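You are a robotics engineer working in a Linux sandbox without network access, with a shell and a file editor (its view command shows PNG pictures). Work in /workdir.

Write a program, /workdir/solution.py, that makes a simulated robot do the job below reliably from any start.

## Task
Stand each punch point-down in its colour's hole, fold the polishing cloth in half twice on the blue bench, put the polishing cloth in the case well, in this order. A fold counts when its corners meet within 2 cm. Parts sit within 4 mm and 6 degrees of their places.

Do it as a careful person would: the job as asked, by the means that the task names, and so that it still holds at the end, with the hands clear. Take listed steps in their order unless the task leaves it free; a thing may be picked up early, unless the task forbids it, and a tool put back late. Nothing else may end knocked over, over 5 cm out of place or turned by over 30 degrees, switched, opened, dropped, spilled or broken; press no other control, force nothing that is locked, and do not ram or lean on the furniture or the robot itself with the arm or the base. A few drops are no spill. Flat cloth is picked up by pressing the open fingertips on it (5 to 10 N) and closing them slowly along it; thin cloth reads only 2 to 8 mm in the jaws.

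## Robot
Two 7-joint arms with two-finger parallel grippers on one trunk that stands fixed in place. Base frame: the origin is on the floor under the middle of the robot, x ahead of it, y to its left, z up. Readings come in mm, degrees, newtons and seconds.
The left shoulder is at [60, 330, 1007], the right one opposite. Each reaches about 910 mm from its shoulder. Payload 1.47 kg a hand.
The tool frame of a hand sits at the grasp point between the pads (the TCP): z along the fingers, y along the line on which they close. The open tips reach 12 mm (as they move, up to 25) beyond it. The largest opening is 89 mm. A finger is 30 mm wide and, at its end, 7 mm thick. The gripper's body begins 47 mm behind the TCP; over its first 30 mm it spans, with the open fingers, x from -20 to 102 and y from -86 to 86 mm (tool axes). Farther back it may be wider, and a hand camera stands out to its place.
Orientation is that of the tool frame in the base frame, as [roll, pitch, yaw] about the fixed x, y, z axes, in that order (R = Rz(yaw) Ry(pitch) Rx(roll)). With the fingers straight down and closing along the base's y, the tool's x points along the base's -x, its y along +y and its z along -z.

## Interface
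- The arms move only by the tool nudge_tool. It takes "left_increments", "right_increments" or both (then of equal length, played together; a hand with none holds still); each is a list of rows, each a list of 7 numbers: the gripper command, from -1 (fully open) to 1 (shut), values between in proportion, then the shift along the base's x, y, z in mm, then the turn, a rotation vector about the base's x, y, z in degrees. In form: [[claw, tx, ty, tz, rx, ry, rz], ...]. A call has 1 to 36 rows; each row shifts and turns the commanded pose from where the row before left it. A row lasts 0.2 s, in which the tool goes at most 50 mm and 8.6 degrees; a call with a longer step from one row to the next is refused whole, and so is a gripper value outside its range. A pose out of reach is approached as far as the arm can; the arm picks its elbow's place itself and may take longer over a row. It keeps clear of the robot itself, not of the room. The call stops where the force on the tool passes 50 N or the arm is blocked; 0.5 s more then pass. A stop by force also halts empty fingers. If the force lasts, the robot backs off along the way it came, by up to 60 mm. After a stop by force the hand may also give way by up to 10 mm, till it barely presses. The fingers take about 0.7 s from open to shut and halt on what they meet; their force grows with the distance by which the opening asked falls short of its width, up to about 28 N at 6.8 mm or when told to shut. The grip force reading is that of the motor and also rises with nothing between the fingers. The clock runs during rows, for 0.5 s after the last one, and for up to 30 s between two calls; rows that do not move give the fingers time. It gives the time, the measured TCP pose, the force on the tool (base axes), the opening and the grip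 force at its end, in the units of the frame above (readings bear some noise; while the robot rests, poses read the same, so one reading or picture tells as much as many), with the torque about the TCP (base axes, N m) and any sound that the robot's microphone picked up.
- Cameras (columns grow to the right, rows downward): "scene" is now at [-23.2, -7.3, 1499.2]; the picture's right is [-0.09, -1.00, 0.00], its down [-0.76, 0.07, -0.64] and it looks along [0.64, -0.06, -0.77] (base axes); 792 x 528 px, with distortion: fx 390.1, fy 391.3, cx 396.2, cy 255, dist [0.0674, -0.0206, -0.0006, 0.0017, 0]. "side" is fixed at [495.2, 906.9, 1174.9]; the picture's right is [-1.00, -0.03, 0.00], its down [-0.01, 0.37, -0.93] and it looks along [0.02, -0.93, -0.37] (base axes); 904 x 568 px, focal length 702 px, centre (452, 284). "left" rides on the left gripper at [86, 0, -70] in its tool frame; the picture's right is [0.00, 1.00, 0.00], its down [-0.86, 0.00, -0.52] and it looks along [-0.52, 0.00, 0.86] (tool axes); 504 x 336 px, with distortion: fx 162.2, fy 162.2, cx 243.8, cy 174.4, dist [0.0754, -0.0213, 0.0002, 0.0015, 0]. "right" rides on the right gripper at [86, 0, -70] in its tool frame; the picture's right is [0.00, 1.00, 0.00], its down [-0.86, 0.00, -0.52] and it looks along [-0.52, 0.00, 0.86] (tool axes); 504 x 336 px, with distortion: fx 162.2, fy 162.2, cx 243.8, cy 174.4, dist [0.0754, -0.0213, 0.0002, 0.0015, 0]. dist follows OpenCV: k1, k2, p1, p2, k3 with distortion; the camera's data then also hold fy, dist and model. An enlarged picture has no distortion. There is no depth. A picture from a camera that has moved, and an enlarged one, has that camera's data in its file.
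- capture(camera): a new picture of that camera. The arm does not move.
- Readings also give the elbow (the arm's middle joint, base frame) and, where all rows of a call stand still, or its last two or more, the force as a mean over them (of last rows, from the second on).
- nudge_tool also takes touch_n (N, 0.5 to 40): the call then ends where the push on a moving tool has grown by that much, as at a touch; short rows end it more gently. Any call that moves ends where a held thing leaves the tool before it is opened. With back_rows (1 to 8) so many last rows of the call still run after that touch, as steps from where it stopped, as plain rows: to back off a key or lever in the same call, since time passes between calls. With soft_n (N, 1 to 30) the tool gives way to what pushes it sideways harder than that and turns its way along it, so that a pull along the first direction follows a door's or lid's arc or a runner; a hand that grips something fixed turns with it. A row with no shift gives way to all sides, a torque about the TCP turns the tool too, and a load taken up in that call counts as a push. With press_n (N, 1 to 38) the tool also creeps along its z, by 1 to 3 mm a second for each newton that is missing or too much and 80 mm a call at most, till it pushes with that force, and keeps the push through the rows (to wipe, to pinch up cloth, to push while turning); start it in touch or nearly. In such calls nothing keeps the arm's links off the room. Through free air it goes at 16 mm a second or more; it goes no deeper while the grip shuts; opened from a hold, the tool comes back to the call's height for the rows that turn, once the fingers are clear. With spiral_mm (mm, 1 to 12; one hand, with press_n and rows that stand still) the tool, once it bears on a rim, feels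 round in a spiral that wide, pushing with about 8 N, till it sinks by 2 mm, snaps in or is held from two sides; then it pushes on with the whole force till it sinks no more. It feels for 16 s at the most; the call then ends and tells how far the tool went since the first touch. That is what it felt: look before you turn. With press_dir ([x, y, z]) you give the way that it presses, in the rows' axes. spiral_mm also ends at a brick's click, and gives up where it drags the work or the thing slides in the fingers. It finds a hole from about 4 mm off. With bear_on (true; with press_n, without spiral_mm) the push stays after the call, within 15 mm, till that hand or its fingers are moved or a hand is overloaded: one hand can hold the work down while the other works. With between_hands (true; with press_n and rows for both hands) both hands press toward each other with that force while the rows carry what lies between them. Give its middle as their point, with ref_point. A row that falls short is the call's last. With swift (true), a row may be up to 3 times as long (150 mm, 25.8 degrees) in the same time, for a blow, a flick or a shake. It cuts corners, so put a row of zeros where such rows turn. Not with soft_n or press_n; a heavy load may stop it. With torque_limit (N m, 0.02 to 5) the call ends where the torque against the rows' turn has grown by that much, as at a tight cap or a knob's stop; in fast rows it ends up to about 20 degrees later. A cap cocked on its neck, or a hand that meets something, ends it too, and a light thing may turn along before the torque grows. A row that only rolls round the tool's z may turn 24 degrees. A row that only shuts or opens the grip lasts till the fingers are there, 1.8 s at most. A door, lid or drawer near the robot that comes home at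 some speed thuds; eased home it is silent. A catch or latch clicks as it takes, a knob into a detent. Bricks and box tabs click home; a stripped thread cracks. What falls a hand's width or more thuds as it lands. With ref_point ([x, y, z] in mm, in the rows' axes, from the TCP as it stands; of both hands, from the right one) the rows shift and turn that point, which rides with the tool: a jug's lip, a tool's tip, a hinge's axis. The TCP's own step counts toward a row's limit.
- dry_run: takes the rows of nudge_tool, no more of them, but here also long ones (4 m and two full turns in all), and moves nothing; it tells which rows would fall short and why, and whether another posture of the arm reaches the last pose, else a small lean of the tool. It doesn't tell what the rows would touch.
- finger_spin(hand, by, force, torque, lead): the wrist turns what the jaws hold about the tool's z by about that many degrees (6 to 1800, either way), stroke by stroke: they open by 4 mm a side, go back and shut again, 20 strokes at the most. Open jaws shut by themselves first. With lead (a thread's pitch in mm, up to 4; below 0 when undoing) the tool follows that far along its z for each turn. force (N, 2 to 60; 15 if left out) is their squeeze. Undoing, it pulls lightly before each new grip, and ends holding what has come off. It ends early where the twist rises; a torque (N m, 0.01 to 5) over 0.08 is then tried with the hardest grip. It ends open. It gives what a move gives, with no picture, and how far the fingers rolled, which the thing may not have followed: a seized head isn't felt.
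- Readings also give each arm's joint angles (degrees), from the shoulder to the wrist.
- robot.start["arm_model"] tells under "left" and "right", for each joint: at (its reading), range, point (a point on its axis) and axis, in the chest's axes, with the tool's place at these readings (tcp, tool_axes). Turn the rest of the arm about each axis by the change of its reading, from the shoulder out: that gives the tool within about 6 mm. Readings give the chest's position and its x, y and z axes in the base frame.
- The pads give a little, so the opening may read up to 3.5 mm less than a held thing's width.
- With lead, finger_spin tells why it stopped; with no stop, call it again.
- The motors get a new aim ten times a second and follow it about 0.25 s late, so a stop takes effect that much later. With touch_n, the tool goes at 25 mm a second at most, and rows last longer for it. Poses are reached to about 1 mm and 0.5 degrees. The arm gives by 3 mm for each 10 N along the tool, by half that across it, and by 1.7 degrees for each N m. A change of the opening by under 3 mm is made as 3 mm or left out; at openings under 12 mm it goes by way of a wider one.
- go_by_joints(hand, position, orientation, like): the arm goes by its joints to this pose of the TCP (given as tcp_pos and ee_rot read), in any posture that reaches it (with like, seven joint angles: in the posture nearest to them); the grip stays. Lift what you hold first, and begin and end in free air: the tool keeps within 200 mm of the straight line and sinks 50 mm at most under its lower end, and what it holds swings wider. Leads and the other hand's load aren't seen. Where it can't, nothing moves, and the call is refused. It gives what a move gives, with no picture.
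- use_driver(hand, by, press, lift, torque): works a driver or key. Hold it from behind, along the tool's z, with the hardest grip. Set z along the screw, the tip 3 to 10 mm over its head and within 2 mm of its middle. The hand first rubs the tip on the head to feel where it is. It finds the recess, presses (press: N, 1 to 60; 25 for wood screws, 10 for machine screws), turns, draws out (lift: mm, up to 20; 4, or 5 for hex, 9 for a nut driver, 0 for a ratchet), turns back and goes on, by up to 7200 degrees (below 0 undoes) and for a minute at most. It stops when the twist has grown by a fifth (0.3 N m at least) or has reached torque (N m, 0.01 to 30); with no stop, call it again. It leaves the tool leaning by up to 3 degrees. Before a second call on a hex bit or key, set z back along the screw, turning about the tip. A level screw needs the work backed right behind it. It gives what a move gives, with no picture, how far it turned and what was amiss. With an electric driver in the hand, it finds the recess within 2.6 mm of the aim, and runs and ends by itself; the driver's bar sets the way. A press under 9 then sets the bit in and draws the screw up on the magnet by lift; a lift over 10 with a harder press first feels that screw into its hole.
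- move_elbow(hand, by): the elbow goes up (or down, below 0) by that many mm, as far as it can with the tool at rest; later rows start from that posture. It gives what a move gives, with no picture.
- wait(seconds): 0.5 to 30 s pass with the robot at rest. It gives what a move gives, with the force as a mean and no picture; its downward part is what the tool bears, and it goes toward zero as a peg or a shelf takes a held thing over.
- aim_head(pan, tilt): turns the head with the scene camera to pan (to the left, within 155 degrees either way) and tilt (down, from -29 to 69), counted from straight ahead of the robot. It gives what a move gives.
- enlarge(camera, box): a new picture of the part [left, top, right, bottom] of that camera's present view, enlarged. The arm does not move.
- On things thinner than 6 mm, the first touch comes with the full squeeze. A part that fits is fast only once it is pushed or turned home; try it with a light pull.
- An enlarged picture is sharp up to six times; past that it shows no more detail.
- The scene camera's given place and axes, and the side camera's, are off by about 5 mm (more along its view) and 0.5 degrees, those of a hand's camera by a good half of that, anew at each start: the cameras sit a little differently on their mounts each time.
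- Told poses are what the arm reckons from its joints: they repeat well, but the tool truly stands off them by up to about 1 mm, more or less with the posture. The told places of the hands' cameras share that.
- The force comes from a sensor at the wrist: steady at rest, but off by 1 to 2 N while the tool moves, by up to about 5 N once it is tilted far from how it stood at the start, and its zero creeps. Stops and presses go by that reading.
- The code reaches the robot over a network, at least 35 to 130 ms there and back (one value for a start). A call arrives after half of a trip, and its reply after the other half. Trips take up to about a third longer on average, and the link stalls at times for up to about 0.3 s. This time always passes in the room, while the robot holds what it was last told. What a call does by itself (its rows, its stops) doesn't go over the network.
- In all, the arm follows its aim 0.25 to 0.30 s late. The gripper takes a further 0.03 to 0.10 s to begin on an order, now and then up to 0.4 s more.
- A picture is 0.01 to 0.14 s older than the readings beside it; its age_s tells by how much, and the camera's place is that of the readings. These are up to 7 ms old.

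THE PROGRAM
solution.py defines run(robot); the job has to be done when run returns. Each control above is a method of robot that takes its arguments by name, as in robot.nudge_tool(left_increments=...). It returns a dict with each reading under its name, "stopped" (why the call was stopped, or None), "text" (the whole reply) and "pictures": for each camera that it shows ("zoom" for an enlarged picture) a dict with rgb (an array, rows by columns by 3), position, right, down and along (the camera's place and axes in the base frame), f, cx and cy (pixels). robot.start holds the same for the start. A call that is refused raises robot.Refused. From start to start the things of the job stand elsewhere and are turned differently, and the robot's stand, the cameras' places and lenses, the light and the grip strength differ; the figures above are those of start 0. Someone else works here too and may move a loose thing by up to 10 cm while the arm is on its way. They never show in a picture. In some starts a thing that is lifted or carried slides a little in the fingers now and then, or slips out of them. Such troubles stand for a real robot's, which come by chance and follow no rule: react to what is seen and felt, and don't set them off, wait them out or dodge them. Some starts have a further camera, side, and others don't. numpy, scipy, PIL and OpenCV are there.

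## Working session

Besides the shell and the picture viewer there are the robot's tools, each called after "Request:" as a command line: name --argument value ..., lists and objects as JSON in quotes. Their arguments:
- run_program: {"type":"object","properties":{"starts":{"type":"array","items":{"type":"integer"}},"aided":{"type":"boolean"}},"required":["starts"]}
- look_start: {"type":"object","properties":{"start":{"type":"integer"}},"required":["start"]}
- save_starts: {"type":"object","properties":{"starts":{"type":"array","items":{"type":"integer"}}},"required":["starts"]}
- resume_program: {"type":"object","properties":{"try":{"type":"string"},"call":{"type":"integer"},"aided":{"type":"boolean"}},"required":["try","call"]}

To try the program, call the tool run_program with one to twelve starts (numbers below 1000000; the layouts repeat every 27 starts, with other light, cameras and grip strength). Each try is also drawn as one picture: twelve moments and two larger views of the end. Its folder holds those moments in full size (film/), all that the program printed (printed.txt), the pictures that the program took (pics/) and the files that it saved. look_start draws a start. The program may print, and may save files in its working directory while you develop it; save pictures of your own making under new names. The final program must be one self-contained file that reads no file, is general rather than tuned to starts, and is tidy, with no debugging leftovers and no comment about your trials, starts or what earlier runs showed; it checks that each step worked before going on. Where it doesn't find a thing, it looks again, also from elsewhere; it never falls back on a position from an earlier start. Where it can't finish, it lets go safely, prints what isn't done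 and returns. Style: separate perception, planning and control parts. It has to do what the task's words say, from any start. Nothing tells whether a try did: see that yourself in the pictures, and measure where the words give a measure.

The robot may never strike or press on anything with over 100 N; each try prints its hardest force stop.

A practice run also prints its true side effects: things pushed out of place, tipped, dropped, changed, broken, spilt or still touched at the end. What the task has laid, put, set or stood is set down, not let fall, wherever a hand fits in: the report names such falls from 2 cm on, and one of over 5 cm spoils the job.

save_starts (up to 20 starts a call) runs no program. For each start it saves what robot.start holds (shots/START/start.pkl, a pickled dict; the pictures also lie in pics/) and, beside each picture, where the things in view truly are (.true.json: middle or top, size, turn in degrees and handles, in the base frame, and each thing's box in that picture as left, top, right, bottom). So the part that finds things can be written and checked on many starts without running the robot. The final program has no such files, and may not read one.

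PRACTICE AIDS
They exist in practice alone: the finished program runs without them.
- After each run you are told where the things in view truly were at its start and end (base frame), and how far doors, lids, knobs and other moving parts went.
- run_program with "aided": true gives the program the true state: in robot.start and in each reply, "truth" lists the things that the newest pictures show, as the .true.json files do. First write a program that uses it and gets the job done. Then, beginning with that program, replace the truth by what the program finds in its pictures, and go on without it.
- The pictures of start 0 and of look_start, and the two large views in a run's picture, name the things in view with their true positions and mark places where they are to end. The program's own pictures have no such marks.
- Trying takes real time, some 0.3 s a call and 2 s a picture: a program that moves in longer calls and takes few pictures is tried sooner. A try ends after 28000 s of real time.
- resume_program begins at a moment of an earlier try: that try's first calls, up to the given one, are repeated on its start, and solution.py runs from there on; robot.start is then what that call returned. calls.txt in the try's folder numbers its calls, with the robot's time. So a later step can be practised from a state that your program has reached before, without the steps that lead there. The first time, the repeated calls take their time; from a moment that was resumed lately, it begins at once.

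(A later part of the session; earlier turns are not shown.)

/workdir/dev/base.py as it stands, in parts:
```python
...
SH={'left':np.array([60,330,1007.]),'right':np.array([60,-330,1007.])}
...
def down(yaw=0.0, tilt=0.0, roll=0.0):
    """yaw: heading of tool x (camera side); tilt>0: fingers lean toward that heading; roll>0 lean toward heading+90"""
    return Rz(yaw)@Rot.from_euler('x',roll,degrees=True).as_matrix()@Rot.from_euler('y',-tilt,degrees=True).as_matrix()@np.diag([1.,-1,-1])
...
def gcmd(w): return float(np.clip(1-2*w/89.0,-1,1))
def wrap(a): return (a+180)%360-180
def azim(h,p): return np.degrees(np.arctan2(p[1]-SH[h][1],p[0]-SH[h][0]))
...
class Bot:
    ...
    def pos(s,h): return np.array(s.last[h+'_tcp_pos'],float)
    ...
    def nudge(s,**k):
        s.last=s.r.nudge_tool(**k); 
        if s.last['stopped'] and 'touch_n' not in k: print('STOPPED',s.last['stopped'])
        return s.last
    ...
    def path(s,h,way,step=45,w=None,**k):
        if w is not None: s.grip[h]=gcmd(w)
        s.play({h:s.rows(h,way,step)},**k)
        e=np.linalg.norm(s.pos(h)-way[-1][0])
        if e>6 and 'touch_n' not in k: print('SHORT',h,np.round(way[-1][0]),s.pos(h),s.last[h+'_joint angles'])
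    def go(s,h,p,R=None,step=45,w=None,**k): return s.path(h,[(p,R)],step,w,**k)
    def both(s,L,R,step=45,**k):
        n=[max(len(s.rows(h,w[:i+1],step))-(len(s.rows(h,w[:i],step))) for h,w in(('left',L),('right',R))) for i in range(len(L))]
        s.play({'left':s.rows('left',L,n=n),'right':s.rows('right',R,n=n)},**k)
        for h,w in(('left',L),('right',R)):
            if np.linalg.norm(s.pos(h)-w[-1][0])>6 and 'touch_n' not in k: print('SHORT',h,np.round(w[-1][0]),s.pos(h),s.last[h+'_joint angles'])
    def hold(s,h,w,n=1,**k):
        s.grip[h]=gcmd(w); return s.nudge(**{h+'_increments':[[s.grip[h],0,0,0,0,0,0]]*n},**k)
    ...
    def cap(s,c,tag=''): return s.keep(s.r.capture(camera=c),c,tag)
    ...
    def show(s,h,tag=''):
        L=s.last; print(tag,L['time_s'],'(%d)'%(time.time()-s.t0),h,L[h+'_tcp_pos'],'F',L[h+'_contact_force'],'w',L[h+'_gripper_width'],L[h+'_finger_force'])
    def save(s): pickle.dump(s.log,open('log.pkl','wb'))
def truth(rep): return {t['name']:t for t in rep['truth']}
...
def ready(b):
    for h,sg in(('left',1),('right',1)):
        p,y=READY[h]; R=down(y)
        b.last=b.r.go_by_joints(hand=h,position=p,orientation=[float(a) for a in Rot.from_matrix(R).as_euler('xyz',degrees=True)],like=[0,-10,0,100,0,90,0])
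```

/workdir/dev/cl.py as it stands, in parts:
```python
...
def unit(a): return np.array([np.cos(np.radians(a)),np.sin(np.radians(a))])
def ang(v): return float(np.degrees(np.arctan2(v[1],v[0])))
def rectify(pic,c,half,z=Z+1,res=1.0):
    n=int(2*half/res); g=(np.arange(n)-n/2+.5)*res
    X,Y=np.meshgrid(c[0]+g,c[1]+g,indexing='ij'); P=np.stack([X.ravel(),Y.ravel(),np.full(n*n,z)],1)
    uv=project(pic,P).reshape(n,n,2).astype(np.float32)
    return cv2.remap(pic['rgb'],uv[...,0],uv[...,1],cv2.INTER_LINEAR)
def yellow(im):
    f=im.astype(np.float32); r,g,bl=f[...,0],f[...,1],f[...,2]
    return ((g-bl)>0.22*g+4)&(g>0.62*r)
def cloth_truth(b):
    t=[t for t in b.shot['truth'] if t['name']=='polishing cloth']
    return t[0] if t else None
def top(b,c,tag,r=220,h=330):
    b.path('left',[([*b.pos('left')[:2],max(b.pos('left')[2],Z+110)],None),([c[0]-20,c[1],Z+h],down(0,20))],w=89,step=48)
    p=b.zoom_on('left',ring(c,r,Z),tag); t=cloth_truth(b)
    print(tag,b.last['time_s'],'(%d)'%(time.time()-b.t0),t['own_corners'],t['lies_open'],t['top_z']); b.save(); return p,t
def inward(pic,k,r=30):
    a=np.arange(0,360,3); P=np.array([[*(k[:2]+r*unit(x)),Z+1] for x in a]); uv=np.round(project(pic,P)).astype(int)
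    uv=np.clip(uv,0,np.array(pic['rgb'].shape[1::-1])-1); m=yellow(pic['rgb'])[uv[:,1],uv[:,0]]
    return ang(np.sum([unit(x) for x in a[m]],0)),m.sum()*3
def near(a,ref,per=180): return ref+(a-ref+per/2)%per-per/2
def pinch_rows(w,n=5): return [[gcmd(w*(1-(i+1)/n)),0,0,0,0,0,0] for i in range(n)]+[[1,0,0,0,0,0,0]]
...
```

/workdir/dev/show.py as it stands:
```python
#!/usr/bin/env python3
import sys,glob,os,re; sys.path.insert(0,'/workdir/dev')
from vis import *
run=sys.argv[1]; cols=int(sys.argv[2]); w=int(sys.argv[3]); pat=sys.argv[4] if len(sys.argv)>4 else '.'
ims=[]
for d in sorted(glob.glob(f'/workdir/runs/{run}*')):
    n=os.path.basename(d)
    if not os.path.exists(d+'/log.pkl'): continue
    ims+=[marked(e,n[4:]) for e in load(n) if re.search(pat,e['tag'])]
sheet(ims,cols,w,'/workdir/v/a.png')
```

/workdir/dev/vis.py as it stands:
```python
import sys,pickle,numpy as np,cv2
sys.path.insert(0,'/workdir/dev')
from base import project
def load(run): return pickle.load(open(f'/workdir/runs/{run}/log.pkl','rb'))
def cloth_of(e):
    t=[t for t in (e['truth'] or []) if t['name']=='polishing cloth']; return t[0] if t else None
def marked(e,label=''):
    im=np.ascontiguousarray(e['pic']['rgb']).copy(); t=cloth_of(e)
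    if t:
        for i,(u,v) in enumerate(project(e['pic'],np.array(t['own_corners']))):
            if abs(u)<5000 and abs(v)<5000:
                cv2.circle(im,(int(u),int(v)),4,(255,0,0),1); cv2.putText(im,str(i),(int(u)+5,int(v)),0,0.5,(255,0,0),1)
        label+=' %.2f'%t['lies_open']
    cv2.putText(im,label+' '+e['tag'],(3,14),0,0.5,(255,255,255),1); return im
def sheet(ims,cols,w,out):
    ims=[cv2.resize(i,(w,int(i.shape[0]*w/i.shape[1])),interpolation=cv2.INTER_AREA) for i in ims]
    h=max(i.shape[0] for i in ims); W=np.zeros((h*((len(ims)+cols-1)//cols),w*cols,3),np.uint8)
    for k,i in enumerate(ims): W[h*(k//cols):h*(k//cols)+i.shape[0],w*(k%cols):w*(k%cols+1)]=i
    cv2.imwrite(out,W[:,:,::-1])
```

View /workdir/v/a.png

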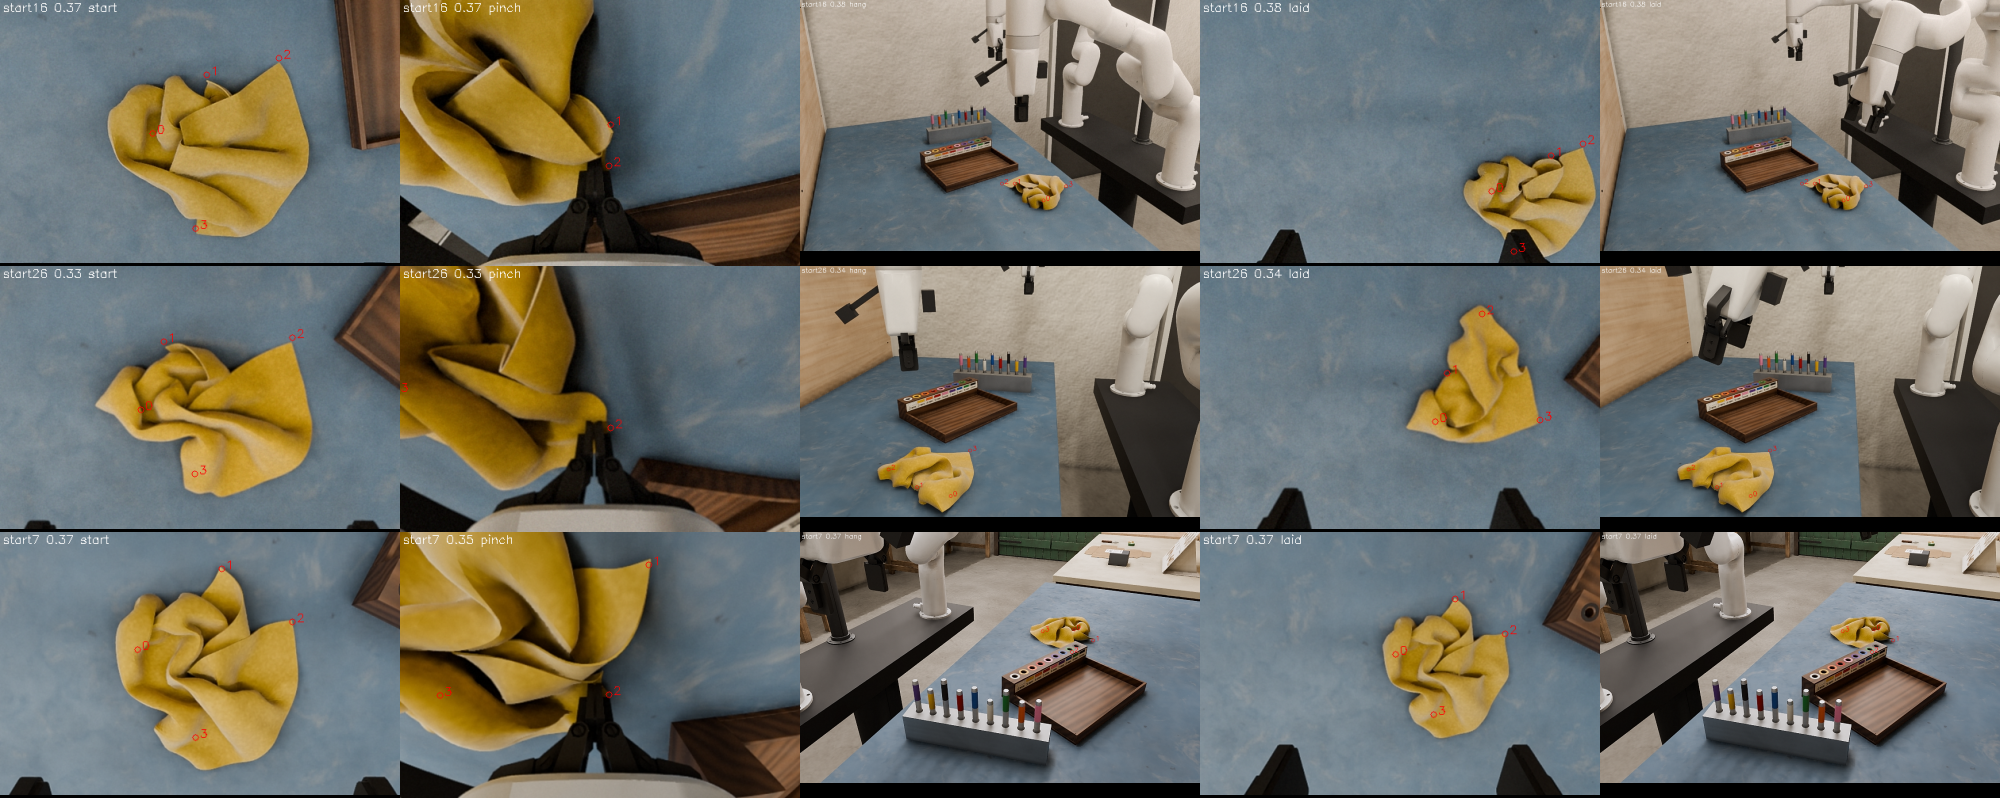

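```bash
cd /workdir; cat >> dev/cl.py <<'E'
def wrist_dist(h,p,R):
    z=R[:,2]; F=np.array(p)-247*z; v=F-SH[h]; u=v-z*(v@z); return np.linalg.norm(v-76*u/np.linalg.norm(u))
def lean(h,p,yaw,least=0):
    a=azim(h,p); ax=np.array([np.sin(np.radians(a)),-np.cos(np.radians(a)),0])
    for t in range(least,75,1):
        R=Rot.from_rotvec(ax*t,degrees=True).as_matrix()@down(yaw)
        if wrist_dist(h,p,R)<625: break
    return (np.array(p,float),R)
def W(h,xy,z,yaw,least=0): return lean(h,[xy[0],xy[1],Z+z],yaw,least)
def outline(pic,c,half=260):
    m=yellow(rectify(pic,c,half)).astype(np.uint8); m=cv2.morphologyEx(m,cv2.MORPH_OPEN,np.ones((2,2)))
    cs,_=cv2.findContours(m,cv2.RETR_EXTERNAL,cv2.CHAIN_APPROX_NONE); k=max(cs,key=cv2.contourArea)[:,0,::-1].astype(float)
    return k-half+.5+np.array(c[:2])
def pinch(b,h,p,yaw,w=50,press=7,hz=27,n=7):
    if h=='left': b.path(h,[W(h,p,90,yaw),W(h,p,hz+6,yaw),W(h,p,hz,yaw)],w=w,step=48)
    else: b.path(h,[W(h,p,90,yaw),W(h,p,hz+6,yaw),W(h,p,hz,yaw)],w=w,step=48)
    b.grip[h]=1; b.nudge(**{h+'_increments':[[gcmd(w),0,0,0,0,0,0]]*2+pinch_rows(w,n)},press_n=press); b.show(h,'pinched')
    return b.last[h+'_gripper_width']>1.0
def pinch_corner(b,h,pic,k,w=50,off=42,**kw):
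    a,arc=inward(pic,k); yaw=near(a,azim(h,k)); p=k[:2]+unit(a)*off; print('corner',k,'inward',round(a),arc)
    return pinch(b,h,p,yaw,w,**kw),p,yaw,a
E
cat > dev/e5.py <<'E'
def run(robot):
    b=Bot(robot); T=truth(robot.start); ready(b)
    c=T['polishing cloth']; xe=T['blue bench']['top'][0]-405
    pic,t=top(b,c['centre'],'start',150); K=np.array(t['own_corners'])
    if int(c['centre'][0])==511:
        ok,pl,yl,al=pinch_corner(b,'left',pic,K[2]); b.cap('left','pinchL')
        b.path('left',[W('left',pl,50,yl)])
        b.go('right',[400,0,1000],down(40))
        ok,pr,yr,ar=pinch_corner(b,'right',pic,K[3]); b.cap('right','pinchR')
        b.both([W('left',pl+[0,40],200,yl),W('left',[520,400],330,yl+60)],[W('right',pr,200,yr),W('right',[420,210],330,yr+60)]); b.show('left');b.show('right')
        b.both([W('left',[430,390],330,yl+90)],[W('right',[430,170],330,yr+90)]); b.show('left');b.show('right')
        b.cap('side','hang'); print(cloth_truth(b)['own_corners']); b.cap('scene','hang')
        b.both([W('left',[390,390],290,yl+90),W('left',[620,390],40,yl+90),W('left',[650,390],32,yl+90)],[W('right',[390,170],290,yr+90),W('right',[620,170],40,yr+90),W('right',[650,170],32,yr+90)],step=30); b.show('left');b.show('right')
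        b.cap('scene','down')
        b.grip={'left':gcmd(55),'right':gcmd(55)}; b.nudge(left_increments=[[gcmd(55),0,0,0,0,0,0]],right_increments=[[gcmd(55),0,0,0,0,0,0]])
        b.both([W('left',[650,390],150,yl+90),W('left',[550,390],300,0)],[W('right',[650,170],150,yr+90),W('right',[450,-150],300,40)])
        top(b,[540,280],'flat'); b.cap('side','flat'); b.save(); return
    O=outline(pic,c['centre']); mid=O.mean(0); d=unit(55)
    q=O[np.argmax((O-mid)@d-0.6*np.abs((O-mid)@[-d[1],d[0]]))]; p=q-d*25
    pinch(b,'left',p,55,60,hz=27); 
    b.path('left',[W('left',p+d*20,60,55),W('left',p+unit(80)*220,50,55),W('left',p+unit(80)*240,34,55)],step=35); b.hold('left',60)
    pic,t=top(b,mid+unit(80)*130,'drag1',200); K=np.array(t['own_corners'])
    for i,goal in((2,[xe+70,290]),(3,[xe+70,510])):
        ok,p,yaw,a=pinch_corner(b,'left',pic,K[i])
        y2=yaw+wrap((45 if i==2 else -45)-a)*.5
        b.path('left',[W('left',p,50,yaw),W('left',goal,45,y2),W('left',goal,32,y2)],step=35); b.hold('left',55)
        pic,t=top(b,[xe+200,420],'drag%d'%i,220); K=np.array(t['own_corners'])
E
cat dev/base.py dev/cl.py dev/e5.py > solution.py
```

```text
(no output)
```

Request:
run_program --starts '[2,7,25]' --aided true

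```text
start 2: the program ran to its end; ended at 46 s after 22 calls; force stops 0; side effects: none; picture: runs/008_start2/film.png
truly, at the start (base frame, mm): gift case middle [633.0, -26.0, 771.0], turned 60.0 degrees; white grip punch middle [584.0, -312.0, 802.0], turned -90.0 degrees; yellow grip punch middle [460.0, -311.0, 804.0], turned -90.0 degrees; orange grip punch middle [646.0, -312.0, 806.0], turned -90.0 degrees; red grip punch middle [522.0, -312.0, 808.0], turned -90.0 degrees; pink grip punch middle [677.0, -312.0, 810.0], turned -90.0 degrees; purple grip punch middle [429.0, -311.0, 812.0], turned -90.0 degrees; blue grip punch middle [553.0, -312.0, 814.0], turned -90.0 degrees; green grip punch middle [615.0, -312.0, 816.0], turned -90.0 degrees; black grip punch middle [491.0, -312.0, 818.0], turned -90.0 degrees; polishing cloth middle [595.0, 313.0, 755.0], its own corners [[589.0, 382.0, 743.0], [674.0, 358.0, 743.0], [694.0, 243.0, 741.0], [455.0, 275.0, 741.0]], 39% lying open; blue bench top [755.0, 100.0, 740.0], turned -90.0 degrees; case well top [649.0, -36.0, 746.0], turned 60.0 degrees
truly, at the end (base frame, mm): gift case middle [633.0, -26.0, 771.0], turned 60.0 degrees; white grip punch middle [584.0, -312.0, 802.0], turned -90.0 degrees; yellow grip punch middle [460.0, -311.0, 804.0], turned -90.0 degrees; orange grip punch middle [646.0, -312.0, 806.0], turned -90.0 degrees; red grip punch middle [522.0, -312.0, 808.0], turned -90.0 degrees; pink grip punch middle [677.0, -312.0, 810.0], turned -90.0 degrees; purple grip punch middle [429.0, -311.0, 812.0], turned -90.0 degrees; blue grip punch middle [553.0, -312.0, 814.0], turned -90.0 degrees; green grip punch middle [615.0, -312.0, 816.0], turned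 -90.0 degrees; black grip punch middle [491.0, -312.0, 818.0], turned -90.0 degrees; polishing cloth middle [510.0, 418.0, 747.0], its own corners [[586.0, 535.0, 741.0], [656.0, 335.0, 741.0], [381.0, 271.0, 743.0], [384.0, 441.0, 741.0]], 62% lying open; blue bench top [755.0, 100.0, 740.0], turned -90.0 degrees; case well top [649.0, -36.0, 746.0], turned 60.0 degrees; tempering block middle [553.0, -312.0, 771.0], turned 0.0 degrees
start 8.6 (34) [[589.0, 382.0, 743.0], [674.0, 358.0, 743.0], [694.0, 243.0, 741.0], [455.0, 275.0, 741.0]] 0.39 789.0
pinched 15.4 (106) left [639.9, 378.2, 768.7] F [0.6, -0.5, 6.3] w 5.7 18.1
drag1 21.8 (181) [[630.0, 627.0, 745.0], [697.0, 604.0, 741.0], [721.0, 391.0, 741.0], [494.0, 476.0, 741.0]] 0.46 790.0
corner [721. 391. 741.] inward 147 81
pinched 28.2 (238) left [688.2, 413.9, 766.6] F [-0.4, 0.3, 7.6] w 2.7 24.5
drag2 35.3 (312) [[577.0, 526.0, 741.0], [655.0, 335.0, 741.0], [413.0, 247.0, 748.0], [379.0, 415.0, 741.0]] 0.58 784.0
corner [379. 415. 741.] inward -5 108
pinched 40.7 (359) left [421.6, 410.9, 768.1] F [-0.6, -1.6, 6.3] w 0.0 18.0
drag3 45.6 (388) [[586.0, 535.0, 741.0], [656.0, 335.0, 741.0], [381.0, 271.0, 743.0], [384.0, 441.0, 741.0]] 0.62 778.0

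start 7: the program ran to its end; ended at 53 s after 22 calls; force stops 0; side effects: none; picture: runs/008_start7/film.png
truly, at the start (base frame, mm): gift case middle [696.0, 9.0, 771.0], turned 66.0 degrees; white grip punch middle [578.0, -247.0, 802.0], turned -80.0 degrees; yellow grip punch middle [456.0, -267.0, 804.0], turned -80.0 degrees; orange grip punch middle [639.0, -236.0, 806.0], turned -80.0 degrees; red grip punch middle [517.0, -257.0, 808.0], turned -80.0 degrees; pink grip punch middle [670.0, -231.0, 810.0], turned -80.0 degrees; purple grip punch middle [425.0, -273.0, 812.0], turned -80.0 degrees; blue grip punch middle [548.0, -252.0, 814.0], turned -80.0 degrees; green grip punch middle [609.0, -241.0, 816.0], turned -80.0 degrees; black grip punch middle [487.0, -262.0, 818.0], turned -80.0 degrees; polishing cloth middle [580.0, 359.0, 758.0], its own corners [[605.0, 430.0, 741.0], [689.0, 337.0, 754.0], [635.0, 257.0, 741.0], [503.0, 365.0, 743.0]], 37% lying open; blue bench top [755.0, 150.0, 740.0], turned -90.0 degrees; case well top [713.0, 1.0, 746.0], turned 66.0 degrees; tempering block middle [548.0, -252.0, 771.0], turned 10.0 degrees
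truly, at the end (base frame, mm): gift case middle [696.0, 9.0, 771.0], turned 66.0 degrees; white grip punch middle [578.0, -247.0, 802.0], turned -80.0 degrees; yellow grip punch middle [456.0, -267.0, 804.0], turned -80.0 degrees; orange grip punch middle [639.0, -236.0, 806.0], turned -80.0 degrees; red grip punch middle [517.0, -257.0, 808.0], turned -80.0 degrees; pink grip punch middle [670.0, -231.0, 810.0], turned -80.0 degrees; purple grip punch middle [425.0, -273.0, 812.0], turned -80.0 degrees; blue grip punch middle [548.0, -252.0, 814.0], turned -80.0 degrees; green grip punch middle [609.0, -241.0, 816.0], turned -80.0 degrees; black grip punch middle [487.0, -262.0, 818.0], turned -80.0 degrees; polishing cloth middle [496.0, 475.0, 749.0], its own corners [[588.0, 546.0, 753.0], [611.0, 362.0, 741.0], [319.0, 379.0, 741.0], [425.0, 526.0, 741.0]], 52% lying open; blue bench top [755.0, 150.0, 740.0], turned -90.0 degrees; case well top [713.0, 1.0, 746.0], turned 66.0 degrees; tempering block middle [548.0, -252.0, 771.0], turned 10.0 degrees
start 8.3 (39) [[605.0, 430.0, 741.0], [689.0, 337.0, 754.0], [635.0, 257.0, 741.0], [503.0, 365.0, 743.0]] 0.37 796.0
pinched 15.4 (106) left [630.7, 421.9, 767.7] F [0.3, 0.1, 7.2] w 7.3 25.4
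drag1 22.7 (175) [[661.0, 655.0, 752.0], [751.0, 554.0, 756.0], [701.0, 423.0, 741.0], [546.0, 537.0, 743.0]] 0.43 787.0
corner [701. 423. 741.] inward 144 93
pinched 28.2 (215) left [669.2, 447.4, 766.6] F [0.2, -0.6, 6.6] w 2.9 27.8
drag2 35.4 (285) [[567.0, 531.0, 755.0], [651.0, 370.0, 741.0], [384.0, 266.0, 741.0], [463.0, 441.0, 741.0]] 0.49 774.0
corner [463. 441. 741.] inward -154 360
pinched 45.7 (394) left [426.4, 422.9, 767.7] F [0.4, 0.4, 7.8] w 5.7 4.5
drag3 52.5 (462) [[588.0, 546.0, 753.0], [611.0, 362.0, 741.0], [319.0, 379.0, 741.0], [425.0, 526.0, 741.0]] 0.52 780.0

start 25: the program ran to its end; ended at 42 s after 23 calls; force stops 0; side effects: none; picture: runs/008_start25/film.png
truly, at the start (base frame, mm): gift case middle [706.0, -107.0, 771.0], turned 171.0 degrees; white grip punch middle [628.0, -401.0, 802.0], turned -88.0 degrees; yellow grip punch middle [504.0, -405.0, 804.0], turned -88.0 degrees; orange grip punch middle [690.0, -399.0, 806.0], turned -88.0 degrees; red grip punch middle [566.0, -403.0, 808.0], turned -88.0 degrees; pink grip punch middle [721.0, -397.0, 810.0], turned -88.0 degrees; purple grip punch middle [474.0, -406.0, 812.0], turned -88.0 degrees; blue grip punch middle [597.0, -402.0, 814.0], turned -88.0 degrees; green grip punch middle [659.0, -400.0, 816.0], turned -88.0 degrees; black grip punch middle [535.0, -404.0, 818.0], turned -88.0 degrees; polishing cloth middle [511.0, 237.0, 756.0], its own corners [[524.0, 301.0, 741.0], [593.0, 264.0, 741.0], [593.0, 129.0, 741.0], [354.0, 241.0, 741.0]], 43% lying open; blue bench top [755.0, 0.0, 740.0], turned -90.0 degrees; case well top [709.0, -88.0, 746.0], turned 171.0 degrees
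truly, at the end (base frame, mm): gift case middle [706.0, -107.0, 771.0], turned 171.0 degrees; white grip punch middle [628.0, -401.0, 802.0], turned -88.0 degrees; yellow grip punch middle [504.0, -405.0, 804.0], turned -88.0 degrees; orange grip punch middle [690.0, -399.0, 806.0], turned -88.0 degrees; red grip punch middle [566.0, -403.0, 808.0], turned -88.0 degrees; pink grip punch middle [721.0, -397.0, 810.0], turned -88.0 degrees; purple grip punch middle [474.0, -406.0, 812.0], turned -88.0 degrees; blue grip punch middle [597.0, -402.0, 814.0], turned -88.0 degrees; green grip punch middle [659.0, -400.0, 816.0], turned -88.0 degrees; black grip punch middle [535.0, -404.0, 818.0], turned -88.0 degrees; polishing cloth middle [490.0, 360.0, 750.0], its own corners [[434.0, 387.0, 741.0], [406.0, 374.0, 744.0], [695.0, 407.0, 745.0], [418.0, 400.0, 742.0]], 34% lying open; blue bench top [755.0, 0.0, 740.0], turned -90.0 degrees; case well top [709.0, -88.0, 746.0], turned 171.0 degrees; tempering block middle [597.0, -402.0, 771.0], turned 2.0 degrees
start 8.8 (36) [[524.0, 301.0, 741.0], [593.0, 264.0, 741.0], [593.0, 129.0, 741.0], [354.0, 241.0, 741.0]] 0.43 795.0
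corner [593. 129. 741.] inward 148 96
pinched 14.6 (82) left [558.5, 150.1, 766.6] F [0.4, -0.4, 6.4] w 2.7 28.1
corner [354. 241. 741.] inward -74 147
SHORT right [366. 201. 767.] [392.2  45.1 961.3] [18.4, 7.5, 31.6, 110.1, -4.2, 63.8, -3.5]
pinched 22.5 (171) right [391.9, 45.2, 958.0] F [0.0, 0.4, -0.4] w 50.1 0.1
 26.7 (228) left [519.9, 399.6, 1069.9] F [-0.1, 0.1, 0.5] w 2.4 28.1
 26.7 (228) right [420.8, 208.3, 1068.9] F [0.0, 0.2, 0.0] w 0.0 22.6
 28.9 (250) left [430.4, 390.1, 1069.3] F [-0.1, 0.1, -0.3] w 2.4 28.3
 28.9 (250) right [430.8, 170.8, 1070.1] F [0.1, -0.1, 0.1] w 0.0 22.9
[[425.0, 382.0, 741.0], [416.0, 382.0, 808.0], [455.0, 422.0, 1064.0], [441.0, 422.0, 814.0]]
 33.1 (305) left [650.5, 390.6, 773.0] F [0.0, -0.1, 0.1] w 2.7 28.2
 33.1 (305) right [649.3, 170.5, 772.6] F [0.0, 0.3, 0.0] w 0.0 22.9
flat 41.7 (357) [[434.0, 387.0, 741.0], [406.0, 374.0, 744.0], [695.0, 407.0, 745.0], [418.0, 400.0, 742.0]] 0.34 774.0
```

```bash
cd /workdir; dev/show.py 008 4 480
```

```text
(no output)
```

View /workdir/v/a.png

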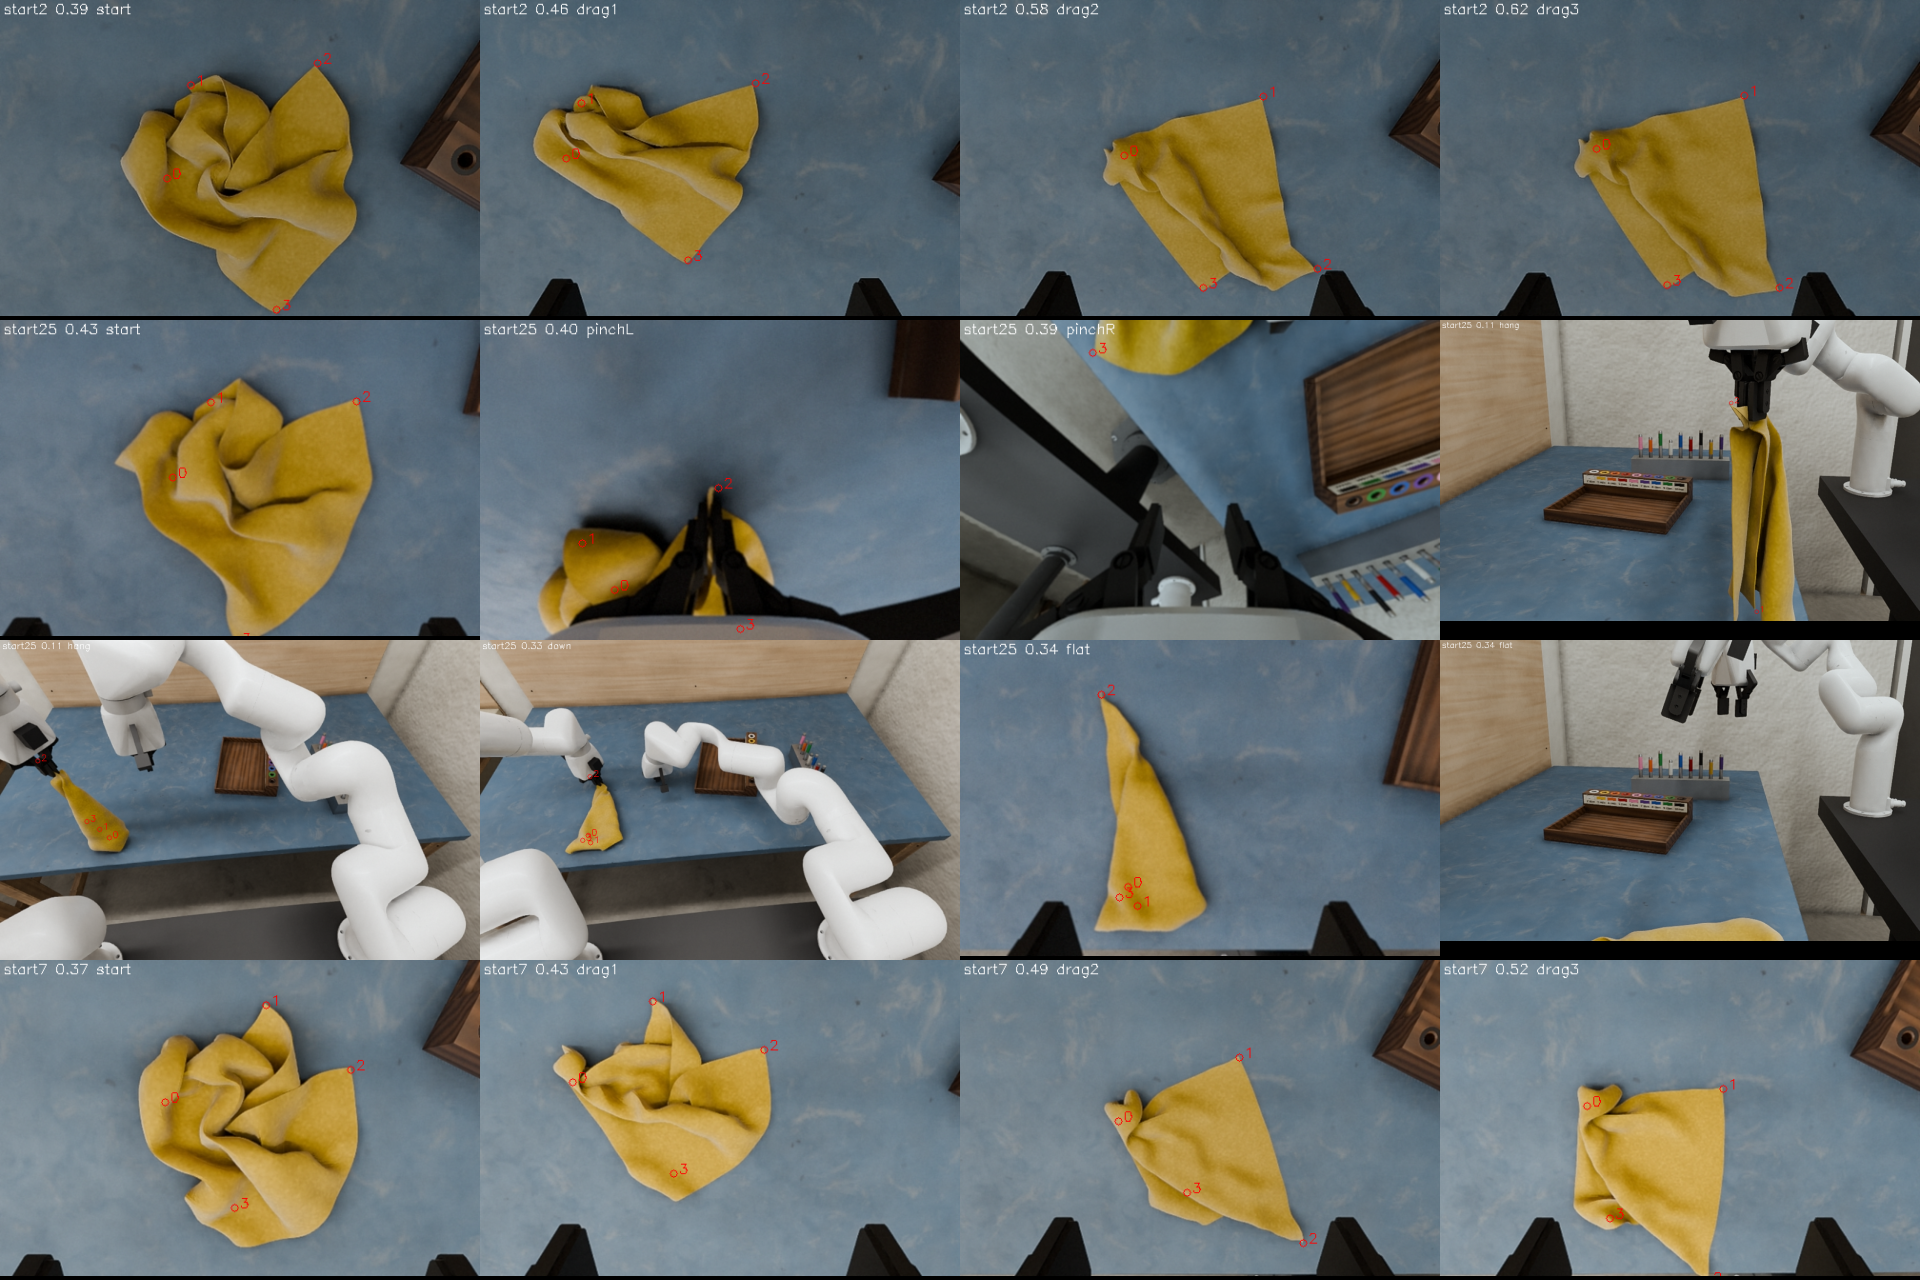

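```bash
cd /workdir; cat > dev/e6.py <<'E'
def run(robot):
    b=Bot(robot); ready(b)
    b.go('left',[500,650,1000],down(0))
    first=True
    for PR,tl in (([400,250],0),([400,290],20)):
        b.path('right',[W('right',[400,0],250,50),W('right',PR,150,60,tl),W('right',PR,90,60,tl)]); print(PR,tl,b.last['right_joint angles'],b.last['right_elbow'],b.last['left_elbow'])
        for phi in (0,15,30,45,60):
            out=[]
            for yaw in (phi-45,phi,phi+135-360*(phi>20)):
                PL=np.array(PR)+unit(phi)*235
                rows=b.rows('left',[W('left',PL+[0,100],200,yaw),W('left',PL,150,yaw),W('left',PL,90,yaw)],48)
                r=robot.dry_run(left_increments=rows[:36])
                if first: print({k:v for k,v in r.items()}); first=False
                out.append(r['text'][:230].replace('\n',' '))
            print(phi,*out,sep='\n    ')
E
cat dev/base.py dev/cl.py dev/e6.py > solution.py
```

```text
(no output)
```

Request:
run_program --starts '[25]'

```text
start 25: the program ran to its end; ended at 21 s after 35 calls; force stops 0; side effects: none; picture: runs/009_start25/film.png
truly, at the start (base frame, mm): gift case middle [706.0, -107.0, 771.0], turned 171.0 degrees; white grip punch middle [628.0, -401.0, 802.0], turned -88.0 degrees; yellow grip punch middle [504.0, -405.0, 804.0], turned -88.0 degrees; orange grip punch middle [690.0, -399.0, 806.0], turned -88.0 degrees; red grip punch middle [566.0, -403.0, 808.0], turned -88.0 degrees; pink grip punch middle [721.0, -397.0, 810.0], turned -88.0 degrees; purple grip punch middle [474.0, -406.0, 812.0], turned -88.0 degrees; blue grip punch middle [597.0, -402.0, 814.0], turned -88.0 degrees; green grip punch middle [659.0, -400.0, 816.0], turned -88.0 degrees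; black grip punch middle [535.0, -404.0, 818.0], turned -88.0 degrees; polishing cloth middle [511.0, 237.0, 756.0], its own corners [[524.0, 301.0, 741.0], [593.0, 264.0, 741.0], [593.0, 129.0, 741.0], [354.0, 241.0, 741.0]], 43% lying open; blue bench top [755.0, 0.0, 740.0], turned -90.0 degrees; case well top [709.0, -88.0, 746.0], turned 171.0 degrees
truly, at the end (base frame, mm): gift case middle [706.0, -107.0, 771.0], turned 171.0 degrees; white grip punch middle [628.0, -401.0, 802.0], turned -88.0 degrees; yellow grip punch middle [504.0, -405.0, 804.0], turned -88.0 degrees; orange grip punch middle [690.0, -399.0, 806.0], turned -88.0 degrees; red grip punch middle [566.0, -403.0, 808.0], turned -88.0 degrees; pink grip punch middle [721.0, -397.0, 810.0], turned -88.0 degrees; purple grip punch middle [474.0, -406.0, 812.0], turned -88.0 degrees; blue grip punch middle [597.0, -402.0, 814.0], turned -88.0 degrees; green grip punch middle [659.0, -400.0, 816.0], turned -88.0 degrees; black grip punch middle [535.0, -404.0, 818.0], turned -88.0 degrees; polishing cloth middle [511.0, 237.0, 756.0], its own corners [[524.0, 301.0, 741.0], [593.0, 264.0, 741.0], [593.0, 129.0, 741.0], [354.0, 241.0, 741.0]], 43% lying open; blue bench top [755.0, 0.0, 740.0], turned -90.0 degrees; case well top [709.0, -88.0, 746.0], turned 171.0 degrees
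[400, 250] 0 [43.9, 51.7, 26.1, 67.1, -22.1, 65.7, 9.9] [231.0, -133.9, 1150.8] [167.1, 382.9, 1278.9]
{'stopped': None, 'text': 'every row is in reach', 'every row is in reach': '', 'pictures': {}}
0
    every row is in reach
    every row is in reach
    every row is in reach
15
    every row is in reach
    every row is in reach
    every row is in reach
30
    every row is in reach
    every row is in reach
    every row is in reach
45
    every row is in reach
    every row is in reach
    every row is in reach
60
    every row is in reach
    every row is in reach
    every row is in reach
[400, 290] 20 [42.8, 45.1, 23.7, 85.3, -27.5, 34.6, 17.9] [223.3, -150.1, 1180.1] [167.9, 384.1, 1279.0]
0
    every row is in reach
    every row is in reach
    every row is in reach
15
    every row is in reach
    every row is in reach
    every row is in reach
30
    every row is in reach
    every row is in reach
    every row is in reach
45
    every row is in reach
    every row is in reach
    every row is in reach
60
    every row is in reach
    every row is in reach
    every row is in reach
```

```bash
cd /workdir; cat >> dev/cl.py <<'E'
def perp(u): return np.array([-u[1],u[0]])
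def drag(b,p,goal,y1,y2,w=55):
    b.path('left',[W('left',p,50,y1),W('left',goal,45,y2),W('left',goal,32,y2)],step=35); b.hold('left',w)
def expose(b,T):
    c=T['polishing cloth']; xe=T['blue bench']['top'][0]-405
    pic,t=top(b,c['centre'],'start',150)
    O=outline(pic,c['centre']); mid=O.mean(0); d=unit(55)
    q=O[np.argmax((O-mid)@d-0.6*np.abs((O-mid)@[-d[1],d[0]]))]; p=q-d*25
    pinch(b,'left',p,55,60,hz=27); g=np.array([xe+320,620.])
    drag(b,p,g,55,55,60)
    pic,t=top(b,(mid+g-p),'drag1',200); K=np.array(t['own_corners'])
    ok,p,yaw,a=pinch_corner(b,'left',pic,K[2])
    drag(b,p,[xe+90,290],yaw,yaw+wrap(45-a)*.6)
    return top(b,[xe+200,420],'drag2',220)
def open_both(b,w):
    b.grip={'left':gcmd(w),'right':gcmd(w)}; b.nudge(left_increments=[[gcmd(w),0,0,0,0,0,0]],right_increments=[[gcmd(w),0,0,0,0,0,0]])
def two_hand(b,T,pic,t,V,iR=2,iL=1):
    xe=T['blue bench']['top'][0]-405; K=np.array(t['own_corners']); A,B=K[iR],K[iL]
    aA,_=inward(pic,A); aB,_=inward(pic,B); phi0=ang((B-A)[:2]); print('hem',phi0,np.linalg.norm(B-A),aA,aB)
    if V==1:
        pr=A[:2]+unit(aA)*42; yr=aA; pl=B[:2]+unit(aB)*42; yl=aB-180; span=205; ur,ul=45,-45; hang=250
    else:
        pr=A[:2]+unit(aA-45)*22+unit(aA+45)*38; yr=aA-45; pl=B[:2]+unit(aB+45)*22+unit(aB-45)*38; yl=aB+45-180; span=232; ur,ul=0,0; hang=237
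    okl=pinch(b,'left',pl,yl); b.cap('left','pinchL')
    b.path('right',[W('right',[400,0],250,yr)],w=50)
    okr=pinch(b,'right',pr,yr); b.cap('right','pinchR')
    if not(okl and okr): b.save(); return None
    phi=70; eu=unit(phi); ev=perp(eu); PR=np.array([xe+190,260.])
    def at(v,h,s=span): return W('left',PR+ev*v+eu*s,h+25,phi+ul),W('right',PR+ev*v,h+25,phi+ur)
    def go(L,step=40): b.both([x[0] for x in L],[x[1] for x in L],step=step); b.show('left'); b.show('right')
    m=(pl+pr)/2; u=unit(phi0)
    go([(W('left',m+u*span*.48+perp(u)*60,170,phi0+ul),W('right',m-u*span*.48+perp(u)*60,170,phi0+ur)),at(30,hang+45,span-5)])
    go([at(-70,hang+25)])
    b.cap('side','hang'); print(cloth_truth(b)['own_corners']); b.cap('scene','hang')
    go([at(-60,hang+5),at(115,hang-140)],30)
    b.cap('left','half'); b.cap('right','half'); Kc=np.array(cloth_truth(b)['own_corners']); print('frame',np.round((Kc[:,:2]-PR)@np.c_[eu,ev]),Kc[:,2])
    far=[i for i in range(4) if i not in(iR,iL)]; vb=np.mean((Kc[far,:2]-PR)@ev)
    go([at(vb+100,70),at(vb+45,14),at(vb+42,6)],25)
    b.cap('left','down'); b.cap('right','down')
    open_both(b,60)
    b.both([W('left',b.pos('left'),110,phi+ul),W('left',b.pos('left'),250,0)],[W('right',b.pos('right'),150,phi+ur),W('right',[400,-100],300,40)])
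    c=PR+eu*span/2+ev*(vb+75)
    pic,t=top(b,c,'fold1',190); Kc=np.array(t['own_corners']); print('frame',np.round((Kc[:,:2]-PR)@np.c_[eu,ev]),Kc[:,2]); b.cap('side','fold1')
    return pic,t,eu,ev
E
cat > dev/e7.py <<'E'
def run(robot):
    b=Bot(robot); T=truth(robot.start); ready(b)
    c=T['polishing cloth']; xe=T['blue bench']['top'][0]-405; s={595:2,580:7,531:16}[int(c['centre'][0])]
    pic,t=expose(b,T); K=np.array(t['own_corners'])
    if s==7:
        ok,p,yaw,a=pinch_corner(b,'left',pic,K[1]); drag(b,p,[xe+380,300],yaw,yaw)
        pic,t=top(b,[xe+250,420],'drag3',230); K=np.array(t['own_corners'])
        for n in range(2):
            O=outline(pic,t['centre']); mid=O.mean(0)
            cand=[i for i in(0,3) if 70<inward(pic,K[i])[1]<110 and np.min(np.linalg.norm(O-K[i,:2],axis=1))<6]
            if not cand: break
            i=cand[n%len(cand)]; ok,p,yaw,a=pinch_corner(b,'left',pic,K[i]); drag(b,p,p-unit(a)*110,yaw,yaw)
            pic,t=top(b,mid,'drag%d'%(4+n),230); K=np.array(t['own_corners'])
        return
    two_hand(b,T,pic,t,1 if s==2 else 3); b.save()
E
cat dev/base.py dev/cl.py dev/e7.py > solution.py
```

```text
(no output)
```

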